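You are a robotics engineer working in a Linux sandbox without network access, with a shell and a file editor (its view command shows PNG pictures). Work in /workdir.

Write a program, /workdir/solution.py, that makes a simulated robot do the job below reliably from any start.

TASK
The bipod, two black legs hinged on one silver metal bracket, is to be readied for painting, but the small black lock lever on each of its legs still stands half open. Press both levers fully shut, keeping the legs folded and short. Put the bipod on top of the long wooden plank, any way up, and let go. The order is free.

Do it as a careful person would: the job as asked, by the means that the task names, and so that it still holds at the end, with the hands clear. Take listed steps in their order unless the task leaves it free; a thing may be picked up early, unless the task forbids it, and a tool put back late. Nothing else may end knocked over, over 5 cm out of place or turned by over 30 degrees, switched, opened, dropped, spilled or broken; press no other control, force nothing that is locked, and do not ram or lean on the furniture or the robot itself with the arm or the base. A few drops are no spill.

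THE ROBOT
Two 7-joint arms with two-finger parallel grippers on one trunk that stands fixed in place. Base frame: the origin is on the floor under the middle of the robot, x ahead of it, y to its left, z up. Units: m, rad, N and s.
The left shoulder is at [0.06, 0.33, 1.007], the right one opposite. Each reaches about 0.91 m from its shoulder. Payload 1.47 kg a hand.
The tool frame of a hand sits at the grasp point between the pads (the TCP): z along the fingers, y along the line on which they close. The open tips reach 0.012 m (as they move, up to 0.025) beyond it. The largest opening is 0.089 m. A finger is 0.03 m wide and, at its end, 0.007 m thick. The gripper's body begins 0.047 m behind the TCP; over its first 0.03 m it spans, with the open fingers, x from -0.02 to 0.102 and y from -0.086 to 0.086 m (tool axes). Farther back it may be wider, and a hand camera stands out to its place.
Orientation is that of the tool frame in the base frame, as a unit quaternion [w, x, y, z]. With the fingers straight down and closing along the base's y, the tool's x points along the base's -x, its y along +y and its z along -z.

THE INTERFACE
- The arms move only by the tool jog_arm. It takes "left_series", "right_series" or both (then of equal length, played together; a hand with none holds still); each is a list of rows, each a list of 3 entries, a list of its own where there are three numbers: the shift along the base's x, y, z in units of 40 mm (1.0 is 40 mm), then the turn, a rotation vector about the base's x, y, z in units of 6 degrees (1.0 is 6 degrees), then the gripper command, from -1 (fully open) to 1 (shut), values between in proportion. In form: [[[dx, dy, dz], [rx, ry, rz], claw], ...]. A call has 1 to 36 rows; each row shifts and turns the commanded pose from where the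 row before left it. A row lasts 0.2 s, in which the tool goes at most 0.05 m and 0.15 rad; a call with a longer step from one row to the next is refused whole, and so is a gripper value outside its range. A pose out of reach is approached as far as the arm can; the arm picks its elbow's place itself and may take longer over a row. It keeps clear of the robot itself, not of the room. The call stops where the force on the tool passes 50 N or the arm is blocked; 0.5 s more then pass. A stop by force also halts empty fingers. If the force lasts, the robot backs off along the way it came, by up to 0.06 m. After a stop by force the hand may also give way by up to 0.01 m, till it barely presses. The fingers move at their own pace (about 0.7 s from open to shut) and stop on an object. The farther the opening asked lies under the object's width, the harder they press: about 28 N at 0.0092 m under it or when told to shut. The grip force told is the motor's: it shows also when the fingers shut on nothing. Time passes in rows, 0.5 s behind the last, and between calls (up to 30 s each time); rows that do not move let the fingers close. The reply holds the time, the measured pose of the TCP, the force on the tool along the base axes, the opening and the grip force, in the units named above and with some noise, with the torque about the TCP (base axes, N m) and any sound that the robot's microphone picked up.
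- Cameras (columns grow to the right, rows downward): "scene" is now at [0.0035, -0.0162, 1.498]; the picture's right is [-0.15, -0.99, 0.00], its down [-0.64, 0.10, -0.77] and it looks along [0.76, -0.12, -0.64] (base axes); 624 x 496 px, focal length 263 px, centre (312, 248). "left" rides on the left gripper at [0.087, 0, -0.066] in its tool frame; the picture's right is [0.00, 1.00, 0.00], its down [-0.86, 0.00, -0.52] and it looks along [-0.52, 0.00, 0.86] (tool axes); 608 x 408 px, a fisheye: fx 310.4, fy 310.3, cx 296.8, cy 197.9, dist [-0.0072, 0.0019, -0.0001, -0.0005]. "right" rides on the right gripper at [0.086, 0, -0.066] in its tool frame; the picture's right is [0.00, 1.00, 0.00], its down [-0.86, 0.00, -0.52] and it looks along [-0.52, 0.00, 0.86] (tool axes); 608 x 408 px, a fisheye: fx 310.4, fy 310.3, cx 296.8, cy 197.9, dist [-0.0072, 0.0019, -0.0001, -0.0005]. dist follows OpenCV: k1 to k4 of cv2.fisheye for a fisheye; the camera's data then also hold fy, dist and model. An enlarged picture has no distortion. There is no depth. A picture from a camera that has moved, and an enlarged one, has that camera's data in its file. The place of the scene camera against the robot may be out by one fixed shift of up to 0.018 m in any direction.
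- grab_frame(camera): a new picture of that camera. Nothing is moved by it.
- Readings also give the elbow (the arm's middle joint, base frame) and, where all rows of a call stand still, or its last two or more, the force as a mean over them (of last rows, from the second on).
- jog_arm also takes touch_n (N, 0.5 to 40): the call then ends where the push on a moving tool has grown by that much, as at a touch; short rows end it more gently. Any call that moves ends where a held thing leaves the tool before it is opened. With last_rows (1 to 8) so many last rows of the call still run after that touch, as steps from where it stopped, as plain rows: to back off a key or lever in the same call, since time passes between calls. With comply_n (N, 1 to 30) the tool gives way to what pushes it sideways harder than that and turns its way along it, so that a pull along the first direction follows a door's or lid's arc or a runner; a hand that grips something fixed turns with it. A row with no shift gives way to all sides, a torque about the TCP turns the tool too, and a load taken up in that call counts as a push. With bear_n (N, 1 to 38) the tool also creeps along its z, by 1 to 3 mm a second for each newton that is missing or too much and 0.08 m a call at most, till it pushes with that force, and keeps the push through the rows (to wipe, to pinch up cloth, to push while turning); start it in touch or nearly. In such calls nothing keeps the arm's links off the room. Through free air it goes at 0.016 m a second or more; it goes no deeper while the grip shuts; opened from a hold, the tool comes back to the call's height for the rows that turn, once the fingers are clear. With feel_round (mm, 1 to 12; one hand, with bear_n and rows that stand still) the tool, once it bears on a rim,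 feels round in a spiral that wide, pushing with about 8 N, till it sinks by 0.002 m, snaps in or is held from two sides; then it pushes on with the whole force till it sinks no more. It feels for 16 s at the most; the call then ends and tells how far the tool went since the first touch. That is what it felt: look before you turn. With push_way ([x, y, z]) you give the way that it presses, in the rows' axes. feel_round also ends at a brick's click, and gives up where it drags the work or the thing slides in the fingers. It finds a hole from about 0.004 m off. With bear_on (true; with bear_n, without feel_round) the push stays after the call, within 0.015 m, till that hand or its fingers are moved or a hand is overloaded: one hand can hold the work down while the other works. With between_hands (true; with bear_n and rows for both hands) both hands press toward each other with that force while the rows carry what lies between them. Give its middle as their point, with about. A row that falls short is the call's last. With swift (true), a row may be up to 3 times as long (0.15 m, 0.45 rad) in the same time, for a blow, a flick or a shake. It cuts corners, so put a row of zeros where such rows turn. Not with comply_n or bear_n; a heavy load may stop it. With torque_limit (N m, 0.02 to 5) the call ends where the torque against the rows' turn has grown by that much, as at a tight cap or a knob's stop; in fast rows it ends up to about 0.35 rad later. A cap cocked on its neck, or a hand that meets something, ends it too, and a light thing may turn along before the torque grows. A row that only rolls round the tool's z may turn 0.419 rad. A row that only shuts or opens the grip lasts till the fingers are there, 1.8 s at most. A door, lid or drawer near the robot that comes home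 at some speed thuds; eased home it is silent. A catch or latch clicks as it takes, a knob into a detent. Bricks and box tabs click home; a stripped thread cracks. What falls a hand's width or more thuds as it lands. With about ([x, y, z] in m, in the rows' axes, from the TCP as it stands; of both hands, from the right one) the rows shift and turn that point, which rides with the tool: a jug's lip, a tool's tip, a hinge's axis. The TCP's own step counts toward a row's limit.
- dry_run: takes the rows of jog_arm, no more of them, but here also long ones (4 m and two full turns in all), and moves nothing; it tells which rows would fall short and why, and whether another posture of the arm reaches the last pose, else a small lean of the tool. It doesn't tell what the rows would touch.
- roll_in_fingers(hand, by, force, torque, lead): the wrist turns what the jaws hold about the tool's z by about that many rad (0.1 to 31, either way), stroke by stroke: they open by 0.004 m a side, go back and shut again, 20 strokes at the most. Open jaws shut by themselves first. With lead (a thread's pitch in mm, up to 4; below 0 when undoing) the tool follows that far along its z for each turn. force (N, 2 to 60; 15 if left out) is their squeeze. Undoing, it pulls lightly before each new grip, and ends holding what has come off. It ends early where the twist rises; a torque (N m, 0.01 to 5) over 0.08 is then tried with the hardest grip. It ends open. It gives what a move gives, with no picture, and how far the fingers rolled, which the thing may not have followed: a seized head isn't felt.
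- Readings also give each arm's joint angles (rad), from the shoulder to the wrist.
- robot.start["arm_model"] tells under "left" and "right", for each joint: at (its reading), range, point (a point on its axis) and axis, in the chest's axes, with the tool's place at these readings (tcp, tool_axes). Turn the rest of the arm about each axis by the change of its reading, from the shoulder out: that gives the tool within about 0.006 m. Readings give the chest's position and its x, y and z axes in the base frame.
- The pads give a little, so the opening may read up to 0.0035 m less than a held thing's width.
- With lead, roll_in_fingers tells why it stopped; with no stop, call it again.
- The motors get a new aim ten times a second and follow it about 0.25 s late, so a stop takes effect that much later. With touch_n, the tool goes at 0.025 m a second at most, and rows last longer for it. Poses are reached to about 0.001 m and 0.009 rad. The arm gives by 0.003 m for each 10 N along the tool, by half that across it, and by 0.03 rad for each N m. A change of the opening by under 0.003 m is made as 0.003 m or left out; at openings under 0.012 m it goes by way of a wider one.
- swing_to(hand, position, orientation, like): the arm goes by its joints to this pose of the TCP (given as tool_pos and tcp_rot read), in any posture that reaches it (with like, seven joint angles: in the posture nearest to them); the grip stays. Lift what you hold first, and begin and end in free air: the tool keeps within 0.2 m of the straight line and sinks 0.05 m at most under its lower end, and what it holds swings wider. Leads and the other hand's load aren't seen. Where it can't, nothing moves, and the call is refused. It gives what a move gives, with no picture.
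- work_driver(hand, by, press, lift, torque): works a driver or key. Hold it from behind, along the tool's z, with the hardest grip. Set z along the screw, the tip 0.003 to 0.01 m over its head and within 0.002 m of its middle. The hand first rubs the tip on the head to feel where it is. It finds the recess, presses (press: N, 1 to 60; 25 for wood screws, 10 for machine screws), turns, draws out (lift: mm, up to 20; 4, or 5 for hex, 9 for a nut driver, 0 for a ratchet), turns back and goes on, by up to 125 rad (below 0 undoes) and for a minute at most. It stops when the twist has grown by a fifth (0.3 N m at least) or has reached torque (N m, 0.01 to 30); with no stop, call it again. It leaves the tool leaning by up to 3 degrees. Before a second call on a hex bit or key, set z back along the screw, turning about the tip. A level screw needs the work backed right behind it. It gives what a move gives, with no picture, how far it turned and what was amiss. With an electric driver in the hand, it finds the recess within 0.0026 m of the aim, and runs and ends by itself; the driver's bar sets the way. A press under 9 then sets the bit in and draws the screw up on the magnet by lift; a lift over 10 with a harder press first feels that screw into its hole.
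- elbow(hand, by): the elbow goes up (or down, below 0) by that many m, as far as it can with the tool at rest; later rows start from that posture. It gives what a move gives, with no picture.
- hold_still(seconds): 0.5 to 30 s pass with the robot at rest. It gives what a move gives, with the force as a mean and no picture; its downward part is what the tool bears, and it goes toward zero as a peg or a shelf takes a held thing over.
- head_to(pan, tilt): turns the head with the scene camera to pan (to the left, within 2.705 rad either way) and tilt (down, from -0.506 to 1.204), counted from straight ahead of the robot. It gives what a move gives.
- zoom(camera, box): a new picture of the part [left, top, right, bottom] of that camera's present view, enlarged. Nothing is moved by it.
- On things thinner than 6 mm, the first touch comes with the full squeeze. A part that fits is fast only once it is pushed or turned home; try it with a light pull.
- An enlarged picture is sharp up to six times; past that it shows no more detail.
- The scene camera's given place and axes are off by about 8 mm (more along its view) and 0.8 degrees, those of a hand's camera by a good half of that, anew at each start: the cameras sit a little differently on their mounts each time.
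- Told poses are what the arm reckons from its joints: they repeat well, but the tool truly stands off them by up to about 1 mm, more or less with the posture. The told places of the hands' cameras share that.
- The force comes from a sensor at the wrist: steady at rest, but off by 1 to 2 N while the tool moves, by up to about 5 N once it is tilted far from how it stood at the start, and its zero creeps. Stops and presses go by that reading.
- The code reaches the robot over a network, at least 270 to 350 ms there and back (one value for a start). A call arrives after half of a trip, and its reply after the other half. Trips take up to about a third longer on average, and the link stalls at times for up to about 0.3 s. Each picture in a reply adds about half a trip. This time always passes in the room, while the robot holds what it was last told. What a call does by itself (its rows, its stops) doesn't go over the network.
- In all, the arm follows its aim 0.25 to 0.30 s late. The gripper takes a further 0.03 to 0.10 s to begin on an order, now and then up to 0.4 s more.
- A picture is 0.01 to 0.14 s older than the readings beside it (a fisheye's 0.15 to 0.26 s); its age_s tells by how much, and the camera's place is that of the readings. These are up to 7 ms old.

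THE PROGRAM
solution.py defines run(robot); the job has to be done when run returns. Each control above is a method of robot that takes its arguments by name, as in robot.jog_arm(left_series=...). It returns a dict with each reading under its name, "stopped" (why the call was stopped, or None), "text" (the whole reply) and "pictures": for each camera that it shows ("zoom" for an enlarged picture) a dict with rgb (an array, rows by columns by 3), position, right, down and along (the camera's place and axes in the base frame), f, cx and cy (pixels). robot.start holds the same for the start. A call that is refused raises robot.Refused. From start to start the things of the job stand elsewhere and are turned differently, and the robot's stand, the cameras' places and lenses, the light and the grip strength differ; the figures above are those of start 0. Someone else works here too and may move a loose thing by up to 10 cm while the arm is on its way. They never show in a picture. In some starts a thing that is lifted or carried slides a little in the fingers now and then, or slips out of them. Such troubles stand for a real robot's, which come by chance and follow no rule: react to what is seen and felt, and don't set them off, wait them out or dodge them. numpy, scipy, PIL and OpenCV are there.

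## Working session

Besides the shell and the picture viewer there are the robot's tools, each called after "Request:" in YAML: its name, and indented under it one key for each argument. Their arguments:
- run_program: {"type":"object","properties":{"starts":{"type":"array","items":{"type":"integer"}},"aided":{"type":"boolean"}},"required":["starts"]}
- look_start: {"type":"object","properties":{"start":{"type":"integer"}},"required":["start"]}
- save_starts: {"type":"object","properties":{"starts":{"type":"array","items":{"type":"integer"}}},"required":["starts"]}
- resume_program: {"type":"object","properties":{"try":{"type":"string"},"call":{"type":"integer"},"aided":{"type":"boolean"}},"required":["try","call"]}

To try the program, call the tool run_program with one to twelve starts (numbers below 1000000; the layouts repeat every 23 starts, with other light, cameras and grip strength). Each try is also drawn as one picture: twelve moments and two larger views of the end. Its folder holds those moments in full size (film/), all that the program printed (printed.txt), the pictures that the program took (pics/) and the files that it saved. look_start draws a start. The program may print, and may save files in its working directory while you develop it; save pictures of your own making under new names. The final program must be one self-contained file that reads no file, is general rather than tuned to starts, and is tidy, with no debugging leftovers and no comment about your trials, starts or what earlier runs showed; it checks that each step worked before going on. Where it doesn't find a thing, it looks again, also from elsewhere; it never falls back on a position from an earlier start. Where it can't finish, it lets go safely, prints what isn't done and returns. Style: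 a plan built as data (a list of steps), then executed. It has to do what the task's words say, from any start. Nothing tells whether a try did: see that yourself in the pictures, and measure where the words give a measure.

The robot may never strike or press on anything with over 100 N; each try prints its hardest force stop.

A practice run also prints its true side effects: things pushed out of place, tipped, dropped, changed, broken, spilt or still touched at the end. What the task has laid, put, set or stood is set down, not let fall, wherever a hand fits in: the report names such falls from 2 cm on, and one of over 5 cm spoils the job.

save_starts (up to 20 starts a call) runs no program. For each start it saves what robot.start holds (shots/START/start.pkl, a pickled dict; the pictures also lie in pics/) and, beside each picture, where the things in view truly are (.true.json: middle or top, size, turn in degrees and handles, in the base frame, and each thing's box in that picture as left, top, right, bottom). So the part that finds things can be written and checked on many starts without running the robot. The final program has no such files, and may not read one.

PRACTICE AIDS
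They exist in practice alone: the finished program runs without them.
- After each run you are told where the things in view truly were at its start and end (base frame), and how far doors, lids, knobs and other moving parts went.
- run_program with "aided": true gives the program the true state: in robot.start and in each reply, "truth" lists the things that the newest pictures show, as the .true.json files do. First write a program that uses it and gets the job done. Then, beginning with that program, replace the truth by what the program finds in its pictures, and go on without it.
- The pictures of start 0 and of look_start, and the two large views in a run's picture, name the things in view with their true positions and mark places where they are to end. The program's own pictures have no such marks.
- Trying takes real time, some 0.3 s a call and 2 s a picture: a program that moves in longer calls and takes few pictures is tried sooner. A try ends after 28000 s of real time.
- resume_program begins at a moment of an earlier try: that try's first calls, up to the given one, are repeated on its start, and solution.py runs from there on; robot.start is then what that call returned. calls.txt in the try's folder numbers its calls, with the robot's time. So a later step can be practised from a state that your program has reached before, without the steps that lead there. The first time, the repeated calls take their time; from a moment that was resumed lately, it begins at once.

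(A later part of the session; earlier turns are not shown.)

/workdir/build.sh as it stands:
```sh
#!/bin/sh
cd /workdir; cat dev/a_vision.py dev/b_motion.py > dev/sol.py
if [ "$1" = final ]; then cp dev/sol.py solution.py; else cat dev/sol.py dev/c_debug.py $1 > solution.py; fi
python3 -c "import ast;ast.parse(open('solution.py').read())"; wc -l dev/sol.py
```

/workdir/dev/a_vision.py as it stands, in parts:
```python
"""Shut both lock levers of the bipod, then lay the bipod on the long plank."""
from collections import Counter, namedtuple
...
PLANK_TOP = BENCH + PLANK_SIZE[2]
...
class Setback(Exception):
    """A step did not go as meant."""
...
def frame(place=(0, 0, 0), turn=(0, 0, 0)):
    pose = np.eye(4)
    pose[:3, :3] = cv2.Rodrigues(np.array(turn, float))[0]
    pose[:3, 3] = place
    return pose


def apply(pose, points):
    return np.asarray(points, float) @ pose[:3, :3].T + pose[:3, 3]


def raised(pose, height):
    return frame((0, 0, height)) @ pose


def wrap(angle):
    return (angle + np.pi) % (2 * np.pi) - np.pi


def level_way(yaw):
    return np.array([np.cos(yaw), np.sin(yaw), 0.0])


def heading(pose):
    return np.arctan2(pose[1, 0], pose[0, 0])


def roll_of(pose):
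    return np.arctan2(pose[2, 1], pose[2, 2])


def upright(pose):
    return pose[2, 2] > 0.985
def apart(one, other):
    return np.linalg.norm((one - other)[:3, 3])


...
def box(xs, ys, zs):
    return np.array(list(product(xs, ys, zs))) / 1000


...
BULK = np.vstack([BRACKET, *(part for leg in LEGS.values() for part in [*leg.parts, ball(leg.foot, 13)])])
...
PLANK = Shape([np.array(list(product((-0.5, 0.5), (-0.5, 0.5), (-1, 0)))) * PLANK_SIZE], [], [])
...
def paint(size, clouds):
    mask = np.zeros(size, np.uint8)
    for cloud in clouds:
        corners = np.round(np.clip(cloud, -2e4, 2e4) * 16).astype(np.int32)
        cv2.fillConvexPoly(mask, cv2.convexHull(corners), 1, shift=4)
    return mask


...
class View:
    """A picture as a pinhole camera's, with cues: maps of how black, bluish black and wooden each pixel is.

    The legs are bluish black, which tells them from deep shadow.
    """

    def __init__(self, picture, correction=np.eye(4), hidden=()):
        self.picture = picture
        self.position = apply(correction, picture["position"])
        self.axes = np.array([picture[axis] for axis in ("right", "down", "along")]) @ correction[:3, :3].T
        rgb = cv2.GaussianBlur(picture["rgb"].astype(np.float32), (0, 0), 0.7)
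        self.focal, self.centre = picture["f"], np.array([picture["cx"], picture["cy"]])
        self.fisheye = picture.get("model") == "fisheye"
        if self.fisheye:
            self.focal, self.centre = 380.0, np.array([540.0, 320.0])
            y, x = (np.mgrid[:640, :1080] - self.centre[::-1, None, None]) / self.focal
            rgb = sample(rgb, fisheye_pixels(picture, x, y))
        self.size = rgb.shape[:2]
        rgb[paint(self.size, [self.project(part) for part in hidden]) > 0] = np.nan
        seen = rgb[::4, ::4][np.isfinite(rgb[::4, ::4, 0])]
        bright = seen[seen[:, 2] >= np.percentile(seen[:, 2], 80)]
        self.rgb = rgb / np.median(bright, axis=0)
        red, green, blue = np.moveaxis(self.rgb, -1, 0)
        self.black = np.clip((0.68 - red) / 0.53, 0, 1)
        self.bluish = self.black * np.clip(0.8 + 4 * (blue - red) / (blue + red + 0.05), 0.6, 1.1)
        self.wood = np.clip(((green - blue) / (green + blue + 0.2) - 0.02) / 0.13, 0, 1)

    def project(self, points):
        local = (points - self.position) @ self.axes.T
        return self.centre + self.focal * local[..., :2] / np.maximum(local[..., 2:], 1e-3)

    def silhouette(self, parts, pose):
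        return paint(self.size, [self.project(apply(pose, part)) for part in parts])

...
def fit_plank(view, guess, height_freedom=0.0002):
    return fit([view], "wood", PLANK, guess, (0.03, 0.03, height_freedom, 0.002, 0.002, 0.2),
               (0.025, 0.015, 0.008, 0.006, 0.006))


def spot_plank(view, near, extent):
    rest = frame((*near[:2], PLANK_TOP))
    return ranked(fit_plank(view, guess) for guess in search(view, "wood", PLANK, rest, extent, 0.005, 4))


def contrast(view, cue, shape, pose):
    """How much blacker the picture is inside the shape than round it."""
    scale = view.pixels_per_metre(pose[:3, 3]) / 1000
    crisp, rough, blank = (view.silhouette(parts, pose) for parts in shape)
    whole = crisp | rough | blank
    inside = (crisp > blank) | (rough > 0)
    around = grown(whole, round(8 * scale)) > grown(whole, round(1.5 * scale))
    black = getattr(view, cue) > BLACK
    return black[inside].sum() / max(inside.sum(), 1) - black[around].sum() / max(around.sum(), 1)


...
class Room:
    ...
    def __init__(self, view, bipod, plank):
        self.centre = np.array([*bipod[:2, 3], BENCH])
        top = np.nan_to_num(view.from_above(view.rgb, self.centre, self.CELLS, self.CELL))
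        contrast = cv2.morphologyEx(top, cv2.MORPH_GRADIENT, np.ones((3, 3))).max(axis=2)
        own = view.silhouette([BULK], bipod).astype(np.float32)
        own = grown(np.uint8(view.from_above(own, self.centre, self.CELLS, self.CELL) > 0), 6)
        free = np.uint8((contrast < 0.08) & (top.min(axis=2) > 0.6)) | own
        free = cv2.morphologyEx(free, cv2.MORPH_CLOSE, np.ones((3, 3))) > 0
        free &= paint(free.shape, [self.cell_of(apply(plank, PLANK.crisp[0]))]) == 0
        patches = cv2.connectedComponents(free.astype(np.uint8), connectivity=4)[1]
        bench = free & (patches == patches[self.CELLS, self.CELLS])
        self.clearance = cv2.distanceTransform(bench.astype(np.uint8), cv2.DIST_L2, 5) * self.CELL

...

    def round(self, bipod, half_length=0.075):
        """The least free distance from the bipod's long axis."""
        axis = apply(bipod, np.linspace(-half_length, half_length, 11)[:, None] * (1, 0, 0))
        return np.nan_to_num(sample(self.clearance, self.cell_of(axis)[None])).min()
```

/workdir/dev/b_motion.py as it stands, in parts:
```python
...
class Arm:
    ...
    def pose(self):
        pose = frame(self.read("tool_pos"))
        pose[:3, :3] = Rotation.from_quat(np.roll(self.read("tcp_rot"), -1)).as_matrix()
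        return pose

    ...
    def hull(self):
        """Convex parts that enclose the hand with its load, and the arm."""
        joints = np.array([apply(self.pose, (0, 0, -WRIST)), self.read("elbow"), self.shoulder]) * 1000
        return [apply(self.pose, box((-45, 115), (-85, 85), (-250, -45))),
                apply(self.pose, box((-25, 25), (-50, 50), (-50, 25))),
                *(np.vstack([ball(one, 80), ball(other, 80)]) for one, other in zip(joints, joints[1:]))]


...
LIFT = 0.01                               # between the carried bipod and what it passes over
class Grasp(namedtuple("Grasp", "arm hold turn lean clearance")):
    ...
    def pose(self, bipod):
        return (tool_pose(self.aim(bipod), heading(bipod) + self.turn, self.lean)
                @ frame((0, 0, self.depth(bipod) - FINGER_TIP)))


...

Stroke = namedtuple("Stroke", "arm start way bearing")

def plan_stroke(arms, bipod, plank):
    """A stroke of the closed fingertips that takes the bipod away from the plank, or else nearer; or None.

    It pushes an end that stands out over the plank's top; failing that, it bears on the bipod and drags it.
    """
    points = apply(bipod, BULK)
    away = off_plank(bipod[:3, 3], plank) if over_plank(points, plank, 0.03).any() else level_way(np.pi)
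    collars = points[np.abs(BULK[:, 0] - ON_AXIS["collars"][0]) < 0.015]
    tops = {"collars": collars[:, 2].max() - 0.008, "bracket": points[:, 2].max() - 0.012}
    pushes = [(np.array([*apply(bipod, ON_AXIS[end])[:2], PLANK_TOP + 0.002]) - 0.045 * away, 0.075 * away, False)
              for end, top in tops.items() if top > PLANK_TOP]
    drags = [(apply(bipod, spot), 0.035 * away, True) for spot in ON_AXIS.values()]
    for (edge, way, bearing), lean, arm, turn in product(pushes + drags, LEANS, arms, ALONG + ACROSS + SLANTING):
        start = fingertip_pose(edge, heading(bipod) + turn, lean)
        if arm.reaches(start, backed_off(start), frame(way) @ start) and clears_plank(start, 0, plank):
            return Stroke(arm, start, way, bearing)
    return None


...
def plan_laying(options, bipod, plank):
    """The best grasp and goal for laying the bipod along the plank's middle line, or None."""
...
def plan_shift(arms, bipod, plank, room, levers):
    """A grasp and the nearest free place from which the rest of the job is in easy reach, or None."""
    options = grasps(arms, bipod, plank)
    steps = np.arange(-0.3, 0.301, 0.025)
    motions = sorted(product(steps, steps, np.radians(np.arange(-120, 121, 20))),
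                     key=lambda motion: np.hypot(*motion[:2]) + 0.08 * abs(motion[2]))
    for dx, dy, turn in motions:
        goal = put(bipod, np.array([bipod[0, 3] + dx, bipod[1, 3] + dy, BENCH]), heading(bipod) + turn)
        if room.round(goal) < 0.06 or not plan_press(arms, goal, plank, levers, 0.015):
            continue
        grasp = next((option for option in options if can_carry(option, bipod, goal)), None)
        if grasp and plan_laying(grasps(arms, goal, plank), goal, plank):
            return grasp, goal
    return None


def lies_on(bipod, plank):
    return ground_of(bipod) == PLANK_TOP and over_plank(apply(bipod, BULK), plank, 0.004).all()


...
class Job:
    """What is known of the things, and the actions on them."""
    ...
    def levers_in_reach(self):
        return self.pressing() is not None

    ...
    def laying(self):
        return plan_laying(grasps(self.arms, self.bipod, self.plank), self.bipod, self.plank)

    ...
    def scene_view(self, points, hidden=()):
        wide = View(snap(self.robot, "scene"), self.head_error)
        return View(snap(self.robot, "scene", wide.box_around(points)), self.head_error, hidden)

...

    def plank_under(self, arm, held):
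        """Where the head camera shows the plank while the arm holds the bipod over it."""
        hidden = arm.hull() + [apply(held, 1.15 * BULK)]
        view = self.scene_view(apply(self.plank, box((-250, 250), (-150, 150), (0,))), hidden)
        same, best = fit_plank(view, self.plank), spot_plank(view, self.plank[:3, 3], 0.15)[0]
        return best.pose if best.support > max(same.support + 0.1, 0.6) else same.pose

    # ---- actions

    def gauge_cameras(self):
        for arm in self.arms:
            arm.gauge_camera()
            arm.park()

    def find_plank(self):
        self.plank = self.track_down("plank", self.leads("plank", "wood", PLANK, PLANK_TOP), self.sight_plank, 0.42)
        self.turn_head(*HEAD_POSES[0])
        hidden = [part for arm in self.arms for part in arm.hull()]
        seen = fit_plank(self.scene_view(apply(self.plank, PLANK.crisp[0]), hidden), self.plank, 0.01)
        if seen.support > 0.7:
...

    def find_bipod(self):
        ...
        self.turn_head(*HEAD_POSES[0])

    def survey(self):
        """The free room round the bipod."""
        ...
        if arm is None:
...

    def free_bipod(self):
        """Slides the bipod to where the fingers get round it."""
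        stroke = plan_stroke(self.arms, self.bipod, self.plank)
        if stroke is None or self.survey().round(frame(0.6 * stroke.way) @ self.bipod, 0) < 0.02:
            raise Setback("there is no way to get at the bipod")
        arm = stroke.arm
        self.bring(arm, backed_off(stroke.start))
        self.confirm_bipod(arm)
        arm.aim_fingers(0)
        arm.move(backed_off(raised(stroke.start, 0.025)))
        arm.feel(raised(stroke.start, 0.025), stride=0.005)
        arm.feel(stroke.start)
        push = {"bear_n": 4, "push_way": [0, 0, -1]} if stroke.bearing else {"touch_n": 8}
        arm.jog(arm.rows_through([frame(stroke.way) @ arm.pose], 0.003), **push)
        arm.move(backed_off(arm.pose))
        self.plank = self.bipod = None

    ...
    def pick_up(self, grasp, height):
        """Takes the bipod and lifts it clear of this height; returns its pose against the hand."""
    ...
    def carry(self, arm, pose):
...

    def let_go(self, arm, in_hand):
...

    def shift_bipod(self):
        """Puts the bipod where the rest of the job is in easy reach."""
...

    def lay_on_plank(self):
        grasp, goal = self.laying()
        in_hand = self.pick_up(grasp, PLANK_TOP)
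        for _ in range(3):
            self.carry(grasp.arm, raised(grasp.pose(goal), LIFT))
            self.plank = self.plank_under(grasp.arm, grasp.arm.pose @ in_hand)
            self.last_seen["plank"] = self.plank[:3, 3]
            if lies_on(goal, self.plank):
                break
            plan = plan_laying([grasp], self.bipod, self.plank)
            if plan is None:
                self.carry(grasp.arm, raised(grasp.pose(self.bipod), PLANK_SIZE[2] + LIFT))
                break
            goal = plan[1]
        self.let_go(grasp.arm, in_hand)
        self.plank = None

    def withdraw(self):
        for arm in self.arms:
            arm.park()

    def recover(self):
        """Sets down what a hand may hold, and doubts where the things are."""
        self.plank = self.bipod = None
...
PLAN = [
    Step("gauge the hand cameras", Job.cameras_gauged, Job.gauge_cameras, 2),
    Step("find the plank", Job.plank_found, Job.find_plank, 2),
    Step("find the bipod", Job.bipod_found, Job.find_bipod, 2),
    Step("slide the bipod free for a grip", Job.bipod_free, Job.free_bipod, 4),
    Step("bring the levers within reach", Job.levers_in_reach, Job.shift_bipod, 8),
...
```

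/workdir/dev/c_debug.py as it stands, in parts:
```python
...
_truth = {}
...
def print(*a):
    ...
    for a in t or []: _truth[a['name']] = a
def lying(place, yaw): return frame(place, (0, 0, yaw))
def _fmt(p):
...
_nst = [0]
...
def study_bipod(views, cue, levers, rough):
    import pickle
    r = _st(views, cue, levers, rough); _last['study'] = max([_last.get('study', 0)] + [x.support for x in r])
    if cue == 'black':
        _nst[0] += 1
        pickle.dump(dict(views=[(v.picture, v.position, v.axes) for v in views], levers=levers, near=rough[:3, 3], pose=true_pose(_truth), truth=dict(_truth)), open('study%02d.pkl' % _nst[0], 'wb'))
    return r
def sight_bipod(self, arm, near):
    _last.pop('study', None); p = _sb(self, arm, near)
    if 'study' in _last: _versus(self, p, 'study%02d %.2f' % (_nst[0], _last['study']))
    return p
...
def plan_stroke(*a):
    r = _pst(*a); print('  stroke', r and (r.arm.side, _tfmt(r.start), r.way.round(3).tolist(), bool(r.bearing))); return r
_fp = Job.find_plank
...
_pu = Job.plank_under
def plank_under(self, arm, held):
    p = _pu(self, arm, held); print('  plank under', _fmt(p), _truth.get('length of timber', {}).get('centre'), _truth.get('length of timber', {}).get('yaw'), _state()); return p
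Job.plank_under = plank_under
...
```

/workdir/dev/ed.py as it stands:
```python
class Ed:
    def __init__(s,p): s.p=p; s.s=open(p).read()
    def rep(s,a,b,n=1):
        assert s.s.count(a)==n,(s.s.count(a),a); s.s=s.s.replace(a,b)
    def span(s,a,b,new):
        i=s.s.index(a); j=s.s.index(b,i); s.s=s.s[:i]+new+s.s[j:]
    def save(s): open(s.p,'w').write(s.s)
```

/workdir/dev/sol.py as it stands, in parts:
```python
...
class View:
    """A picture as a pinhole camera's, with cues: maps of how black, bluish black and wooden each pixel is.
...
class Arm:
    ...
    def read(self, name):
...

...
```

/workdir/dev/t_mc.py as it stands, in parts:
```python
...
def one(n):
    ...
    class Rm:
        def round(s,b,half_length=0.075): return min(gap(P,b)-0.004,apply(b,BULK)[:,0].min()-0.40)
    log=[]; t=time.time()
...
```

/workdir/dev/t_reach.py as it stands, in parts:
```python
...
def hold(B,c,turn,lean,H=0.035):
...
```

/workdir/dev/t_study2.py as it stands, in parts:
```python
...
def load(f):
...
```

View /tmp/ov.png

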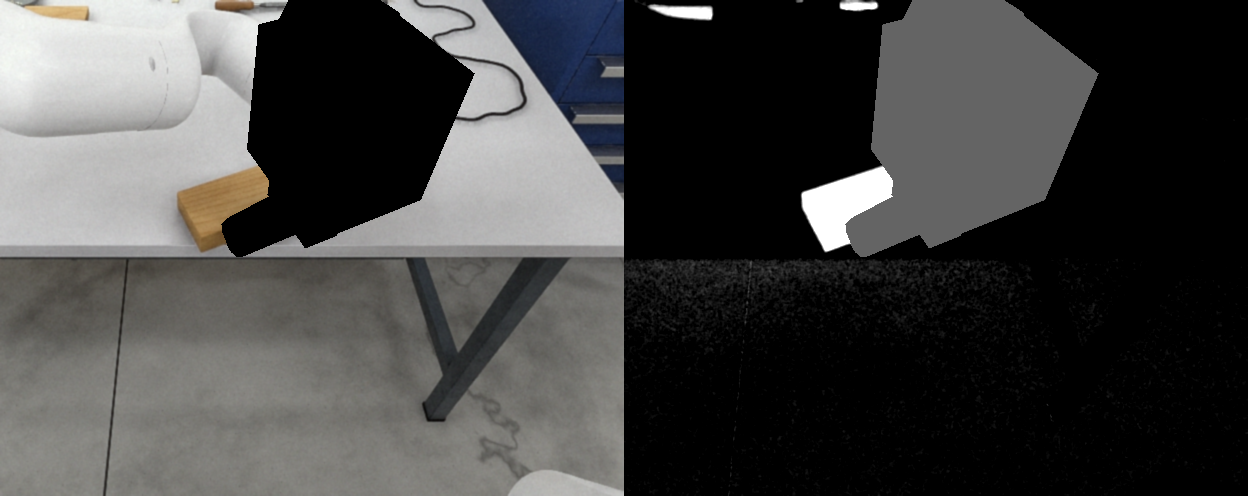

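```bash
cd /workdir && python3 - <<'E'
import sys; sys.path.insert(0,'dev')
from ed import Ed
e=Ed('dev/a_vision.py')
e.span('''        rgb[paint(self.size, [self.project''','''    def project(self''','''        covered = paint(self.size, [self.project(part) for part in hidden]) > 0
        seen = rgb[::4, ::4][np.isfinite(rgb[::4, ::4, 0]) & ~covered[::4, ::4]]
        bright = seen[seen[:, 2] >= np.percentile(seen[:, 2], 80)]
        self.rgb = rgb / np.median(bright, axis=0)
        red, green, blue = np.moveaxis(self.rgb, -1, 0)
        self.black = np.clip((0.68 - red) / 0.53, 0, 1)
        self.bluish = self.black * np.clip(0.8 + 4 * (blue - red) / (blue + red + 0.05), 0.6, 1.1)
        self.wood = np.clip(((green - blue) / (green + blue + 0.2) - 0.02) / 0.13, 0, 1)
        self.rgb[covered] = self.black[covered] = self.bluish[covered] = np.nan
        self.wood[covered & (self.wood < 0.9)] = np.nan

''')
e.rep('''    The legs are bluish black, which tells them from deep shadow.
''','''    The legs are bluish black, which tells them from deep shadow. Where the robot may hide the scene, only
    wood counts.
''')
e.rep('''def contrast(view, cue''','''def follow_plank(view, known):
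    """The plank's pose near a known one, even if much of it is hidden; None if the view bears out none."""
    def shares(pose):
        wood = view.wood[view.silhouette(PLANK.crisp, pose) > 0]
        return np.array([np.sum(wood > 0.5), np.sum(wood < 0.5)]) / max(len(wood), 1)

    same = fit_plank(view, known).pose
    poses = [same, *(other.pose for other in spot_plank(view, known[:3, 3], 0.15))]
    best = max(poses, key=lambda pose: shares(pose) @ (1, -1) + 0.03 * (pose is same))
    return best if shares(best)[1] < 0.06 else None


def contrast(view, cue''')
e.save()
e=Ed('dev/b_motion.py')
e.span('    def plank_under(','    # ---- actions','''    def plank_under(self, arm, held):
        """Where the head camera shows the plank while the arm holds the bipod over it, or None."""
        hidden = arm.hull() + [apply(held, 1.15 * BULK)]
        view = self.scene_view(apply(self.plank, box((-250, 250), (-150, 150), (0,))), hidden)
        return follow_plank(view, self.plank)

''')
e.span('    def lay_on_plank(','    def withdraw(','''    def lay_on_plank(self):
        """Lets go only with the plank in sight under the bipod; else takes the bipod back."""
        grasp, goal = self.laying()
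        in_hand = self.pick_up(grasp, PLANK_TOP)
        lifted = grasp.arm.pose
        for _ in range(3):
            self.carry(grasp.arm, raised(grasp.pose(goal), LIFT))
            self.plank = self.plank_under(grasp.arm, grasp.arm.pose @ in_hand)
            if self.plank is None:
                break
            self.last_seen["plank"] = self.plank[:3, 3]
            if lies_on(goal, self.plank):
                self.let_go(grasp.arm, in_hand)
                self.plank = None
                return
            plan = plan_laying([grasp], self.bipod, self.plank)
            if plan is None:
                break
            goal = plan[1]
        self.carry(grasp.arm, lifted)
        raise Setback("the plank is not where it was")

''')
e.save()
e=Ed('dev/c_debug.py')
e.rep('''    p = _pu(self, arm, held); print('  plank under', _fmt(p),''','''    import pickle
    _nst[0] += 1; known = self.plank; box_ = {}
    sv = self.scene_view
    def keep(points, hidden=()):
        v = sv(points, hidden); box_.update(picture=v.picture, hidden=hidden, corr=self.head_error); return v
    self.scene_view = keep
    p = _pu(self, arm, held); del self.scene_view
    pickle.dump(dict(box_, known=known, truth=_truth.get('length of timber')), open('under%02d.pkl' % _nst[0], 'wb'))
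    print('  plank under', None if p is None else _fmt(p),''')
e.save()
E
cat >> dev/t_pu.py <<'E'
print(follow_plank(v,frame((0.498,-0.159,0.838),(0,0,np.radians(114)))))
E
cat > dev/x_under.py <<'E'


# ======== experiment: hold the bipod at many wrong places near the plank and look
def run(robot):
    rng = np.random.default_rng(int(abs(sum(robot.start['left_tool_pos'])) * 1e5))
    job = Job(robot); job.levers_backup = None
    job.gauge_cameras(); job.find_plank(); job.find_bipod()
    if job.laying() is None or not job.levers_in_reach(): job.shift_bipod(); job.find_bipod()
    true = job.plank; grasp, goal = job.laying(); in_hand = job.pick_up(grasp, PLANK_TOP); out = []
    for k in range(10):
        for _ in range(100):
            d = (k > 0) * rng.uniform(0.02, 0.1) * level_way(rng.uniform(0, 7)); t = (k > 0) * rng.normal(0, 0.15)
            job.plank = frame(true[:3, 3] + d, (0, 0, t)) @ frame(-true[:3, 3]) @ true
            plan = plan_laying([grasp], job.bipod, job.plank)
            if plan and plan[1][0, 3] > true[0, 3] - 0.07: break
        else: continue
        job.carry(grasp.arm, raised(grasp.pose(plan[1]), LIFT))
        p = job.plank_under(grasp.arm, grasp.arm.pose @ in_hand)
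        out.append(None if p is None else (round(apart(p, true) * 1000), round(np.degrees(abs(wrap(2 * (heading(p) - heading(true))) / 2)))))
    print('Done?', out)
    job.carry(grasp.arm, raised(grasp.pose(goal), LIFT)); job.let_go(grasp.arm, in_hand)
E
./build.sh dev/x_under.py; python3 dev/t_pu.py
```

```text
1208 dev/sol.py
1.0 [(np.float64(1.0), array([ 0.58, -0.16])), (np.float64(1.0), array([ 0.58, -0.16])), (np.float64(0.48), array([ 0.56, -0.12])), (np.float64(0.48), array([ 0.56, -0.12]))]
[(array([ 0.56, -0.17]), 102), (array([ 0.56, -0.17]), -78), (array([ 0.54, -0.11]), 102), (array([ 0.54, -0.11]), -78)]
[[-3.85540261e-01 -9.22690917e-01  4.21741988e-04  5.78695437e-01]
 [ 9.22690996e-01 -3.85540123e-01  3.73835893e-04 -1.63009710e-01]
 [-1.82336525e-04  5.33266322e-04  9.99999841e-01  8.37971087e-01]
 [ 0.00000000e+00  0.00000000e+00  0.00000000e+00  1.00000000e+00]]
```

Request:
run_program:
  starts: [115,120,122,123,124,126]
  aided: true

```text
start 115: the program ran to its end; ended at 86 s after 60 calls; force stops 0; side effects: none; picture: runs/020_start115/film.png
truly, at the start (base frame, m): left leg lock lever middle [0.657, 0.269, 0.825], turned to 45.0 degrees (shut 0.0, open 80.0); right leg lock lever middle [0.67, 0.23, 0.833], turned to 45.0 degrees (shut 0.0, open 80.0); bipod middle [0.761, 0.29, 0.82], turned 25.0 degrees; length of timber middle [0.582, -0.166, 0.819], turned -67.0 degrees; left swivel foot middle [0.62, 0.24, 0.813], turned to -7.7 degrees (shut -32.0, open 32.0); right swivel foot middle [0.628, 0.212, 0.815], turned to 26.5 degrees (shut -32.0, open 32.0); left inner leg tube middle [0.688, 0.271, 0.814], slid to -0.0 (shut 0.0, open 0.085); left bipod leg middle [0.695, 0.274, 0.814], turned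 to -0.1 degrees (shut 0.0, open 90.0); right inner leg tube middle [0.694, 0.245, 0.816], slid to -0.0 (shut 0.0, open 0.085); right bipod leg middle [0.702, 0.249, 0.817], turned to -0.1 degrees (shut 0.0, open 90.0); spare rubber foot middle [0.785, 0.475, 0.808], turned -50.0 degrees; spare rubber foot middle [0.8, 0.435, 0.808], turned -90.0 degrees
truly, at the end (base frame, m): left leg lock lever middle [0.577, -0.105, 0.863], turned to 45.0 degrees (shut 0.0, open 80.0); right leg lock lever middle [0.54, -0.116, 0.871], turned to 45.0 degrees (shut 0.0, open 80.0); bipod middle [0.597, -0.209, 0.859], turned -67.0 degrees; length of timber middle [0.582, -0.166, 0.819], turned -67.0 degrees; right inner leg tube middle [0.555, -0.141, 0.855], slid to 0.0 (shut 0.0, open 0.085); right bipod leg middle [0.558, -0.149, 0.855], turned to -3.0 degrees (shut 0.0, open 90.0); left inner leg tube middle [0.578, -0.136, 0.852], slid to -0.0 (shut 0.0, open 0.085); left bipod leg middle [0.582, -0.144, 0.853], turned to -3.0 degrees (shut 0.0, open 90.0); right ball joint middle [0.526, -0.076, 0.855], turned to 10.3 degrees (shut -30.0, open 30.0); left swivel foot middle [0.55, -0.067, 0.851], turned to -12.4 degrees (shut -32.0, open 32.0); right swivel foot middle [0.524, -0.073, 0.854], turned to 21.5 degrees (shut -32.0, open 32.0); gold pivot screw middle [0.579, -0.216, 0.853], turned to -0.0 degrees (shut 0.0, open 1720.0); silver pivot screw middle [0.61, -0.208, 0.854], turned to 1620.0 degrees (shut 0.0, open 1720.0); drill trigger middle [0.935, -0.265, 0.832], slid to -0.0 (shut 0.0, open 0.009); direction switch middle [0.953, -0.25, 0.836], slid to 0.0 (shut 0.0, open 0.008)
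truly, parts that move: left leg lock lever turns from 0 (shut) to 80 (open) degrees: 45 at the start, 45 to 45 on the way, 45 at the end; right leg lock lever turns from 0 (shut) to 80 (open) degrees: 45 at the start, 45 to 45 on the way, 45 at the end; left swivel foot turns from -32 (shut) to 32 (open) degrees: -7.7 at the start, -12.4 to -7.7 on the way, -12.4 at the end; right swivel foot turns from -32 (shut) to 32 (open) degrees: 26.5 at the start, 20.7 to 26.5 on the way, 21.5 at the end; left inner leg tube slides from 0 (shut) to 85 (open) mm: -0 at the start, -0 to -0 on the way, -0 at the end; left bipod leg turns from 0 (shut) to 90 (open) degrees: -0.1 at the start, -3 to -0.1 on the way, -3 at the end; right inner leg tube slides from 0 (shut) to 85 (open) mm: -0 at the start, -0 to -0 on the way, 0 at the end; right bipod leg turns from 0 (shut) to 90 (open) degrees: -0.1 at the start, -3 to -0.1 on the way, -3 at the end
Done? [(1, 0), (1, 0), (1, 0), (2, 0), (1, 0), (1, 0), (1, 0), (1, 0), (1, 0), (1, 0)]

start 120: the program ran to its end; ended at 84 s after 60 calls; force stops 0; side effects: none; picture: runs/020_start120/film.png
truly, at the start (base frame, m): left leg lock lever middle [0.666, 0.006, 0.825], turned to 45.0 degrees (shut 0.0, open 80.0); right leg lock lever middle [0.637, -0.024, 0.833], turned to 45.0 degrees (shut 0.0, open 80.0); bipod middle [0.733, -0.077, 0.82], turned -38.0 degrees; length of timber middle [0.523, -0.322, 0.819], turned -64.0 degrees; right swivel foot middle [0.602, 0.005, 0.815], turned to 26.5 degrees (shut -32.0, open 32.0); left swivel foot middle [0.623, 0.025, 0.813], turned to -7.7 degrees (shut -32.0, open 32.0); right inner leg tube middle [0.662, -0.039, 0.816], slid to -0.0 (shut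 0.0, open 0.085); right bipod leg middle [0.67, -0.044, 0.817], turned to -0.1 degrees (shut 0.0, open 90.0); left inner leg tube middle [0.682, -0.021, 0.814], slid to -0.0 (shut 0.0, open 0.085); left bipod leg middle [0.688, -0.026, 0.814], turned to -0.1 degrees (shut 0.0, open 90.0)
truly, at the end (base frame, m): left leg lock lever middle [0.521, -0.259, 0.864], turned to 45.0 degrees (shut 0.0, open 80.0); right leg lock lever middle [0.484, -0.272, 0.872], turned to 44.9 degrees (shut 0.0, open 80.0); bipod middle [0.547, -0.362, 0.859], turned -64.0 degrees; length of timber middle [0.523, -0.322, 0.819], turned -64.0 degrees; right bipod leg middle [0.505, -0.304, 0.856], turned to -3.0 degrees (shut 0.0, open 90.0); right inner leg tube middle [0.501, -0.296, 0.855], slid to 0.0 (shut 0.0, open 0.085); left inner leg tube middle [0.524, -0.29, 0.852], slid to -0.0 (shut 0.0, open 0.085); left bipod leg middle [0.528, -0.297, 0.853], turned to -3.0 degrees (shut 0.0, open 90.0); right ball joint middle [0.468, -0.233, 0.855], turned to 12.4 degrees (shut -30.0, open 30.0); left swivel foot middle [0.491, -0.223, 0.851], turned to -10.5 degrees (shut -32.0, open 32.0); right swivel foot middle [0.466, -0.23, 0.854], turned to 23.0 degrees (shut -32.0, open 32.0); silver pivot screw middle [0.56, -0.36, 0.854], turned to 1620.0 degrees (shut 0.0, open 1720.0); drill trigger middle [0.885, -0.315, 0.832], slid to -0.0 (shut 0.0, open 0.009); vice jaw middle [0.448, 0.87, 0.864], slid to 0.0 (shut 0.0, open 0.08); direction switch middle [0.903, -0.3, 0.836], slid to 0.0 (shut 0.0, open 0.008); corded drill middle [0.893, -0.351, 0.832], turned -62.0 degrees
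truly, parts that move: left leg lock lever turns from 0 (shut) to 80 (open) degrees: 45 at the start, 45 to 45 on the way, 45 at the end; right leg lock lever turns from 0 (shut) to 80 (open) degrees: 45 at the start, 44.9 to 45 on the way, 44.9 at the end; right swivel foot turns from -32 (shut) to 32 (open) degrees: 26.5 at the start, 22.1 to 26.5 on the way, 23 at the end; left swivel foot turns from -32 (shut) to 32 (open) degrees: -7.7 at the start, -10.5 to -7.6 on the way, -10.5 at the end; right inner leg tube slides from 0 (shut) to 85 (open) mm: -0 at the start, -0 to -0 on the way, 0 at the end; right bipod leg turns from 0 (shut) to 90 (open) degrees: -0.1 at the start, -3 to -0.1 on the way, -3 at the end; left inner leg tube slides from 0 (shut) to 85 (open) mm: -0 at the start, -0 to -0 on the way, -0 at the end; left bipod leg turns from 0 (shut) to 90 (open) degrees: -0.1 at the start, -3 to -0.1 on the way, -3 at the end
Done? [(1, 0), (0, 0), (1, 0), (1, 0), (1, 0), (0, 0), (1, 0), (1, 0), (1, 0), (1, 0)]

start 122: the program crashed; ended at 95 s after 48 calls; force stops 0; side effects: none; picture: runs/020_start122/film.png
truly, at the start (base frame, m): left leg lock lever middle [0.933, 0.257, 0.825], turned to 45.0 degrees (shut 0.0, open 80.0); right leg lock lever middle [0.897, 0.276, 0.833], turned to 45.0 degrees (shut 0.0, open 80.0); bipod middle [0.871, 0.17, 0.82], turned -112.0 degrees; length of timber middle [0.682, -0.172, 0.819], turned -106.0 degrees
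truly, at the end (base frame, m): left leg lock lever middle [0.813, 0.287, 0.825], turned to 45.0 degrees (shut 0.0, open 80.0); right leg lock lever middle [0.785, 0.316, 0.833], turned to 45.0 degrees (shut 0.0, open 80.0); bipod middle [0.728, 0.223, 0.82], turned -130.0 degrees; length of timber middle [0.682, -0.172, 0.819], turned -106.0 degrees; silver screw point middle [0.725, 0.219, 0.819], slid to 0.0063 (shut 0.0, open 0.007); gold screw point middle [0.724, 0.227, 0.817], slid to -0.0 (shut 0.0, open 0.007); gold pivot screw middle [0.714, 0.235, 0.813], turned to 0.0 degrees (shut 0.0, open 1720.0); silver pivot screw middle [0.735, 0.211, 0.815], turned to 1620.0 degrees (shut 0.0, open 1720.0); right bipod leg middle [0.764, 0.284, 0.817], turned to -0.1 degrees (shut 0.0, open 90.0); left bipod leg middle [0.781, 0.265, 0.814], turned to -0.3 degrees (shut 0.0, open 90.0); right inner leg tube middle [0.769, 0.292, 0.816], slid to 0.0001 (shut 0.0, open 0.085); left inner leg tube middle [0.786, 0.271, 0.814], slid to -0.0 (shut 0.0, open 0.085); right ball joint middle [0.813, 0.347, 0.817], turned to 6.0 degrees (shut -30.0, open 30.0); left ball joint middle [0.833, 0.325, 0.812], turned to 11.5 degrees (shut -30.0, open 30.0); right swivel foot middle [0.815, 0.35, 0.815], turned to 23.8 degrees (shut -32.0, open 32.0); left swivel foot middle [0.834, 0.328, 0.813], turned to -16.9 degrees (shut -32.0, open 32.0)
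truly, parts that move: left leg lock lever turns from 0 (shut) to 80 (open) degrees: 45 at the start, 45 to 45 on the way, 45 at the end; right leg lock lever turns from 0 (shut) to 80 (open) degrees: 45 at the start, 45 to 45 on the way, 45 at the end; drill trigger slides from 0 (shut) to 9 (open) mm: -0 at the start, -0 to -0 on the way, -0 at the end; direction switch slides from 0 (shut) to 8 (open) mm: 0 at the start, 0 to 0 on the way, 0 at the end; lock-on button slides from 0 (shut) to 3 (open) mm: -0 at the start, -0 to -0 on the way, -0 at the end; right bipod leg turns from 0 (shut) to 90 (open) degrees: -0.1 at the start, -1.4 to 0.1 on the way, -0.1 at the end; right inner leg tube slides from 0 (shut) to 85 (open) mm: -0 at the start, -0 to 0.1 on the way, 0.1 at the end; left bipod leg turns from 0 (shut) to 90 (open) degrees: -0.1 at the start, -0.3 to -0.1 on the way, -0.3 at the end
Traceback (most recent call last):
  File "solution.py", line 1334, in run
    job.carry(grasp.arm, raised(grasp.pose(plan[1]), LIFT))
    ~~~~~~~~~^^^^^^^^^^^^^^^^^^^^^^^^^^^^^^^^^^^^^^^^^^^^^^
  File "solution.py", line 1106, in carry
    arm.move(pose, stride=0.02)
    ~~~~~~~~^^^^^^^^^^^^^^^^^^^
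  File "solution.py", line 626, in move
    raise Setback(f"the {self.side} arm was {self.reading['stopped']}")
<run_path>.Setback: the left arm was stopped in row 4 (left hand): the held thing left the tool; the commanded pose is now the measured one

start 123: the program ran to its end; ended at 115 s after 62 calls; force stops 0; side effects: none; picture: runs/020_start123/film.png
truly, at the start (base frame, m): left leg lock lever middle [0.701, 0.029, 0.825], turned to 45.0 degrees (shut 0.0, open 80.0); right leg lock lever middle [0.728, -0.002, 0.833], turned to 45.0 degrees (shut 0.0, open 80.0); bipod middle [0.789, 0.089, 0.82], turned 47.0 degrees; length of timber middle [0.637, -0.27, 0.819], turned -85.0 degrees; left swivel foot middle [0.677, -0.011, 0.813], turned to -7.7 degrees (shut -32.0, open 32.0); left inner leg tube middle [0.729, 0.043, 0.814], slid to -0.0 (shut 0.0, open 0.085); left bipod leg middle [0.734, 0.049, 0.814], turned to -0.1 degrees (shut 0.0, open 90.0); right swivel foot middle [0.695, -0.034, 0.815], turned to 26.5 degrees (shut -32.0, open 32.0); right inner leg tube middle [0.745, 0.022, 0.816], slid to -0.0 (shut 0.0, open 0.085); right bipod leg middle [0.75, 0.029, 0.817], turned to -0.1 degrees (shut 0.0, open 90.0)
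truly, at the end (base frame, m): left leg lock lever middle [0.615, -0.251, 0.864], turned to 45.0 degrees (shut 0.0, open 80.0); right leg lock lever middle [0.653, -0.251, 0.872], turned to 44.9 degrees (shut 0.0, open 80.0); bipod middle [0.625, -0.145, 0.859], turned 97.0 degrees; length of timber middle [0.637, -0.27, 0.819], turned -85.0 degrees; right inner leg tube middle [0.646, -0.223, 0.855], slid to 0.0001 (shut 0.0, open 0.085); right bipod leg middle [0.645, -0.214, 0.856], turned to -3.0 degrees (shut 0.0, open 90.0); left inner leg tube middle [0.622, -0.221, 0.852], slid to -0.0 (shut 0.0, open 0.085); left bipod leg middle [0.621, -0.213, 0.853], turned to -3.0 degrees (shut 0.0, open 90.0); right ball joint middle [0.656, -0.293, 0.855], turned to 11.2 degrees (shut -30.0, open 30.0); left swivel foot middle [0.63, -0.295, 0.851], turned to -10.5 degrees (shut -32.0, open 32.0); right swivel foot middle [0.657, -0.297, 0.854], turned to 24.3 degrees (shut -32.0, open 32.0); silver pivot screw middle [0.612, -0.143, 0.854], turned to 1620.0 degrees (shut 0.0, open 1720.0); lock-on button middle [0.925, -0.242, 0.852], slid to -0.0 (shut 0.0, open 0.003); drill trigger middle [0.935, -0.265, 0.832], slid to -0.0 (shut 0.0, open 0.009); direction switch middle [0.953, -0.249, 0.836], slid to 0.0 (shut 0.0, open 0.008); corded drill middle [0.943, -0.3, 0.832], turned -62.0 degrees
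truly, parts that move: left leg lock lever turns from 0 (shut) to 80 (open) degrees: 45 at the start, 45 to 45 on the way, 45 at the end; right leg lock lever turns from 0 (shut) to 80 (open) degrees: 45 at the start, 44.9 to 45 on the way, 44.9 at the end; left swivel foot turns from -32 (shut) to 32 (open) degrees: -7.7 at the start, -10.5 to -7.6 on the way, -10.5 at the end; left inner leg tube slides from 0 (shut) to 85 (open) mm: -0 at the start, -0 to -0 on the way, -0 at the end; left bipod leg turns from 0 (shut) to 90 (open) degrees: -0.1 at the start, -3 to -0.1 on the way, -3 at the end; right swivel foot turns from -32 (shut) to 32 (open) degrees: 26.5 at the start, 23.1 to 26.5 on the way, 24.3 at the end; right inner leg tube slides from 0 (shut) to 85 (open) mm: -0 at the start, -0 to 0.1 on the way, 0.1 at the end; right bipod leg turns from 0 (shut) to 90 (open) degrees: -0.1 at the start, -3 to -0.1 on the way, -3 at the end
Done? [(1, 0), (0, 0), (1, 0), (0, 0), (1, 0), (1, 0), (1, 0), (0, 0), (1, 0), (1, 0)]

start 124: the program ran to its end; ended at 102 s after 66 calls; force stops 0; side effects: none; picture: runs/020_start124/film.png
truly, at the start (base frame, m): left leg lock lever middle [0.69, 0.11, 0.825], turned to 45.0 degrees (shut 0.0, open 80.0); right leg lock lever middle [0.659, 0.084, 0.833], turned to 45.0 degrees (shut 0.0, open 80.0); bipod middle [0.749, 0.021, 0.82], turned -44.0 degrees; length of timber middle [0.568, -0.32, 0.819], turned 67.0 degrees; vice screw bar middle [0.36, 0.87, 0.846], turned to 0.0 degrees (shut 0.0, open 200.0); vice jaw middle [0.448, 0.87, 0.864], slid to 0.0 (shut 0.0, open 0.08); right inner leg tube middle [0.683, 0.066, 0.816], slid to -0.0 (shut 0.0, open 0.085); right swivel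 foot middle [0.627, 0.116, 0.815], turned to 26.5 degrees (shut -32.0, open 32.0); right bipod leg middle [0.689, 0.06, 0.817], turned to -0.1 degrees (shut 0.0, open 90.0); left inner leg tube middle [0.704, 0.082, 0.814], slid to -0.0 (shut 0.0, open 0.085); left bipod leg middle [0.71, 0.076, 0.814], turned to -0.1 degrees (shut 0.0, open 90.0); left swivel foot middle [0.65, 0.134, 0.813], turned to -7.7 degrees (shut -32.0, open 32.0)
truly, at the end (base frame, m): left leg lock lever middle [0.61, -0.277, 0.864], turned to 45.0 degrees (shut 0.0, open 80.0); right leg lock lever middle [0.574, -0.257, 0.871], turned to 44.9 degrees (shut 0.0, open 80.0); bipod middle [0.549, -0.363, 0.858], turned -113.0 degrees; length of timber middle [0.568, -0.32, 0.819], turned 67.0 degrees; gold pivot screw middle [0.531, -0.356, 0.852], turned to -0.0 degrees (shut 0.0, open 1720.0); silver pivot screw middle [0.559, -0.372, 0.853], turned to 1620.0 degrees (shut 0.0, open 1720.0); right bipod leg middle [0.564, -0.294, 0.855], turned to -0.5 degrees (shut 0.0, open 90.0); right inner leg tube middle [0.567, -0.285, 0.855], slid to 0.0001 (shut 0.0, open 0.085); left bipod leg middle [0.586, -0.307, 0.853], turned to -0.3 degrees (shut 0.0, open 90.0); left inner leg tube middle [0.589, -0.3, 0.852], slid to 0.0 (shut 0.0, open 0.085); right ball joint middle [0.592, -0.219, 0.855], turned to 3.3 degrees (shut -30.0, open 30.0); right swivel foot middle [0.593, -0.216, 0.853], turned to 27.3 degrees (shut -32.0, open 32.0); left ball joint middle [0.617, -0.235, 0.851], turned to 5.0 degrees (shut -30.0, open 30.0); left swivel foot middle [0.618, -0.231, 0.851], turned to -5.3 degrees (shut -32.0, open 32.0); lock-on button middle [0.875, -0.292, 0.852], slid to -0.0 (shut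 0.0, open 0.003); drill trigger middle [0.885, -0.315, 0.832], slid to -0.0 (shut 0.0, open 0.009)
truly, parts that move: left leg lock lever turns from 0 (shut) to 80 (open) degrees: 45 at the start, 45 to 45 on the way, 45 at the end; right leg lock lever turns from 0 (shut) to 80 (open) degrees: 45 at the start, 44.9 to 45 on the way, 44.9 at the end; vice screw bar turns from 0 (shut) to 200 (open) degrees: 0 at the start, 0 to 0 on the way, 0 at the end; vice jaw slides from 0 (shut) to 80 (open) mm: 0 at the start, 0 to 0 on the way, 0 at the end; right inner leg tube slides from 0 (shut) to 85 (open) mm: -0 at the start, -0 to 0.1 on the way, 0.1 at the end; right swivel foot turns from -32 (shut) to 32 (open) degrees: 26.5 at the start, 26.3 to 27.3 on the way, 27.3 at the end; right bipod leg turns from 0 (shut) to 90 (open) degrees: -0.1 at the start, -3 to -0 on the way, -0.5 at the end; left inner leg tube slides from 0 (shut) to 85 (open) mm: -0 at the start, -0 to -0 on the way, 0 at the end
Done? [(1, 0), (2, 0), (2, 0), (0, 0), (1, 0), (1, 0), (1, 0), (2, 0), (2, 0), (1, 0)]

start 126: the program ran to its end; ended at 82 s after 60 calls; force stops 0; side effects: none; picture: runs/020_start126/film.png
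truly, at the start (base frame, m): left leg lock lever middle [0.641, 0.262, 0.825], turned to 45.0 degrees (shut 0.0, open 80.0); right leg lock lever middle [0.665, 0.228, 0.833], turned to 45.0 degrees (shut 0.0, open 80.0); bipod middle [0.734, 0.314, 0.82], turned 42.0 degrees; length of timber middle [0.744, 0.049, 0.819], turned -144.0 degrees; left swivel foot middle [0.614, 0.223, 0.813], turned to -7.7 degrees (shut -32.0, open 32.0); left inner leg tube middle [0.67, 0.273, 0.814], slid to -0.0 (shut 0.0, open 0.085); left bipod leg middle [0.676, 0.279, 0.814], turned to -0.1 degrees (shut 0.0, open 90.0); right swivel foot middle [0.63, 0.199, 0.815], turned to 26.5 degrees (shut -32.0, open 32.0); right inner leg tube middle [0.684, 0.251, 0.816], slid to -0.0 (shut 0.0, open 0.085); right bipod leg middle [0.69, 0.257, 0.817], turned to -0.1 degrees (shut 0.0, open 90.0); spare rubber foot middle [0.735, 0.475, 0.808], turned -50.0 degrees; spare rubber foot middle [0.75, 0.435, 0.808], turned -90.0 degrees
truly, at the end (base frame, m): left leg lock lever middle [0.665, 0.018, 0.864], turned to 45.0 degrees (shut 0.0, open 80.0); right leg lock lever middle [0.684, -0.016, 0.872], turned to 45.0 degrees (shut 0.0, open 80.0); bipod middle [0.763, 0.059, 0.859], turned 35.0 degrees; length of timber middle [0.744, 0.049, 0.819], turned -144.0 degrees; right bipod leg middle [0.713, 0.009, 0.856], turned to -3.0 degrees (shut 0.0, open 90.0); right inner leg tube middle [0.705, 0.004, 0.855], slid to -0.0 (shut 0.0, open 0.085); left inner leg tube middle [0.696, 0.026, 0.852], slid to -0.0 (shut 0.0, open 0.085); left bipod leg middle [0.702, 0.031, 0.853], turned to -3.0 degrees (shut 0.0, open 90.0); right ball joint middle [0.648, -0.038, 0.855],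 turned to 12.4 degrees (shut -30.0, open 30.0); left swivel foot middle [0.634, -0.017, 0.851], turned to -9.1 degrees (shut -32.0, open 32.0); right swivel foot middle [0.646, -0.041, 0.854], turned to 22.9 degrees (shut -32.0, open 32.0); silver pivot screw middle [0.759, 0.072, 0.854], turned to 1620.0 degrees (shut 0.0, open 1720.0); lock-on button middle [0.875, -0.242, 0.852], slid to -0.0 (shut 0.0, open 0.003); direction switch middle [0.903, -0.25, 0.836], slid to 0.0 (shut 0.0, open 0.008); drill trigger middle [0.885, -0.265, 0.832], slid to -0.0 (shut 0.0, open 0.009); corded drill middle [0.893, -0.301, 0.832], turned -62.0 degrees
truly, parts that move: left leg lock lever turns from 0 (shut) to 80 (open) degrees: 45 at the start, 45 to 45 on the way, 45 at the end; right leg lock lever turns from 0 (shut) to 80 (open) degrees: 45 at the start, 45 to 45 on the way, 45 at the end; left swivel foot turns from -32 (shut) to 32 (open) degrees: -7.7 at the start, -9.1 to -6.9 on the way, -9.1 at the end; left inner leg tube slides from 0 (shut) to 85 (open) mm: -0 at the start, -0 to -0 on the way, -0 at the end; left bipod leg turns from 0 (shut) to 90 (open) degrees: -0.1 at the start, -3 to -0.1 on the way, -3 at the end; right swivel foot turns from -32 (shut) to 32 (open) degrees: 26.5 at the start, 22.3 to 26.5 on the way, 22.9 at the end; right inner leg tube slides from 0 (shut) to 85 (open) mm: -0 at the start, -0 to -0 on the way, -0 at the end; right bipod leg turns from 0 (shut) to 90 (open) degrees: -0.1 at the start, -3 to -0.1 on the way, -3 at the end
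Done? [(1, 0), (0, 0), (1, 0), (1, 0), (1, 0), (1, 0), (0, 0), (0, 0), (1, 0), (1, 0)]
```

```bash
cd /workdir && cat > dev/t_pu2.py <<'E'
import sys,glob,pickle; sys.path.insert(0,'/workdir/dev')
from sol import *
from multiprocessing import Pool
cv2.setNumThreads(1)
def one(f):
    d=pickle.load(open(f,'rb')); v=View(d['picture'],d['corr'],d['hidden']); t=d['truth']; g=np.random.default_rng(len(f)+int(f[-6:-4]))
    P=frame((*t['centre'][:2],PLANK_TOP),(0,0,np.radians(t['yaw']))); out=[]
    vis=np.mean(np.isfinite(v.wood[v.silhouette(PLANK.crisp,P)>0]))
    for k in range(5):
        prior=frame(P[:3,3]+(k>0)*g.uniform(0.02,0.1)*level_way(g.uniform(0,7)),(0,0,heading(P)+(k>0)*g.normal(0,0.25)))
        p=follow_plank(v,prior)
        if p is None: out.append((f[9:],k,round(vis,2),None))
        else:
            e=apply(np.linalg.inv(P),p[:3,3]); a=np.degrees(abs(wrap(2*(heading(p)-heading(P)))/2))
            if abs(e[1])>0.008 or abs(e[0])>0.012 or a>2.5: out.append((f[9:],k,round(vis,2),e[:2].round(3),round(a)))
    return vis,out
if __name__=='__main__':
    with Pool() as p: R=p.map(one,sorted(glob.glob('runs/0*/under*.pkl')))
    print(len(R)*5,np.percentile([r[0] for r in R],[0,10,50]).round(2))
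    for r in R:
        for o in r[1]: print(o)
E
python3 dev/t_pu2.py; ./build.sh final; awk 'length>120{print FILENAME": "FNR": "length}' solution.py; python3 -m pyflakes solution.py 2>&1 | head; python3 - <<'E'
import re,ast
s=open('/workdir/solution.py').read(); t=ast.parse(s)
names=[n.name for n in ast.walk(t) if isinstance(n,(ast.FunctionDef,ast.ClassDef))]+[x.id for n in t.body if isinstance(n,ast.Assign) for tt in n.targets for x in ast.walk(tt) if isinstance(x,ast.Name)]
print([n for n in names if len(re.findall(r'\b'+n+r'\b',s))<2])
E
```

```text
250 [0.37 0.53 0.76]
1208 dev/sol.py
python3.13: No module named pyflakes
['roll_of']
```

```bash
cd /workdir && python3 - <<'E'
import sys; sys.path.insert(0,'dev')
from ed import Ed
e=Ed('dev/a_vision.py')
e.rep('''def roll_of(pose):
    return np.arctan2(pose[2, 1], pose[2, 2])


''','')
e.rep('''        contrast = cv2.morphologyEx(top''','''        edges = cv2.morphologyEx(top''')
e.rep('np.uint8((contrast < 0.08)','np.uint8((edges < 0.08)')
e.rep('def round(self, bipod','def around(self, bipod')
e.rep('"""Shut both lock levers of the bipod, then lay the bipod on the long plank."""','''"""Shuts both lock levers of the bipod, then lays the bipod on the long plank.

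The things are found by fitting their outlines to the camera pictures. PLAN, at the end, lists the steps: each
has a goal that is checked against what was last seen, and an action that is taken while the goal does not hold.
"""''')
e.save()
e=Ed('dev/b_motion.py')
e.rep('room.round(','room.around(',2)
e.rep('self.survey().round(','self.survey().around(')
e.rep('"arm start way bearing"','"arm start way drags"')
e.rep('for (edge, way, bearing), lean','for (edge, way, dragging), lean')
e.rep('Stroke(arm, start, way, bearing)','Stroke(arm, start, way, dragging)')
e.rep('"arm start way drags"','"arm start way dragging"')
e.rep('if stroke.bearing else','if stroke.dragging else')
e.save()
e=Ed('dev/c_debug.py')
e.rep("def lying(","def roll_of(pose): return np.arctan2(pose[2, 1], pose[2, 2])\ndef lying(")
e.rep("r.bearing","r.dragging")
e.save()
E
sed -i 's/def round(s,b/def around(s,b/' dev/t_mc.py; ./build.sh final; awk 'length>120{print FNR": "length}' solution.py; python3 -c "
import runpy; g=runpy.run_path('solution.py'); print([s.goal for s in g['PLAN']])"; grep -n -i -E "truth|start [0-9]|trial|debug|open\(|pickle" solution.py; mkdir -p keep; cp solution.py keep/final_v3.py
```

```text
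1208 dev/sol.py
['gauge the hand cameras', 'find the plank', 'find the bipod', 'slide the bipod free for a grip', 'bring the levers within reach', 'shut the left lever', 'shut the right lever', 'bring the bipod within reach of the plank', 'lay the bipod on the plank', 'take the hands away']
```

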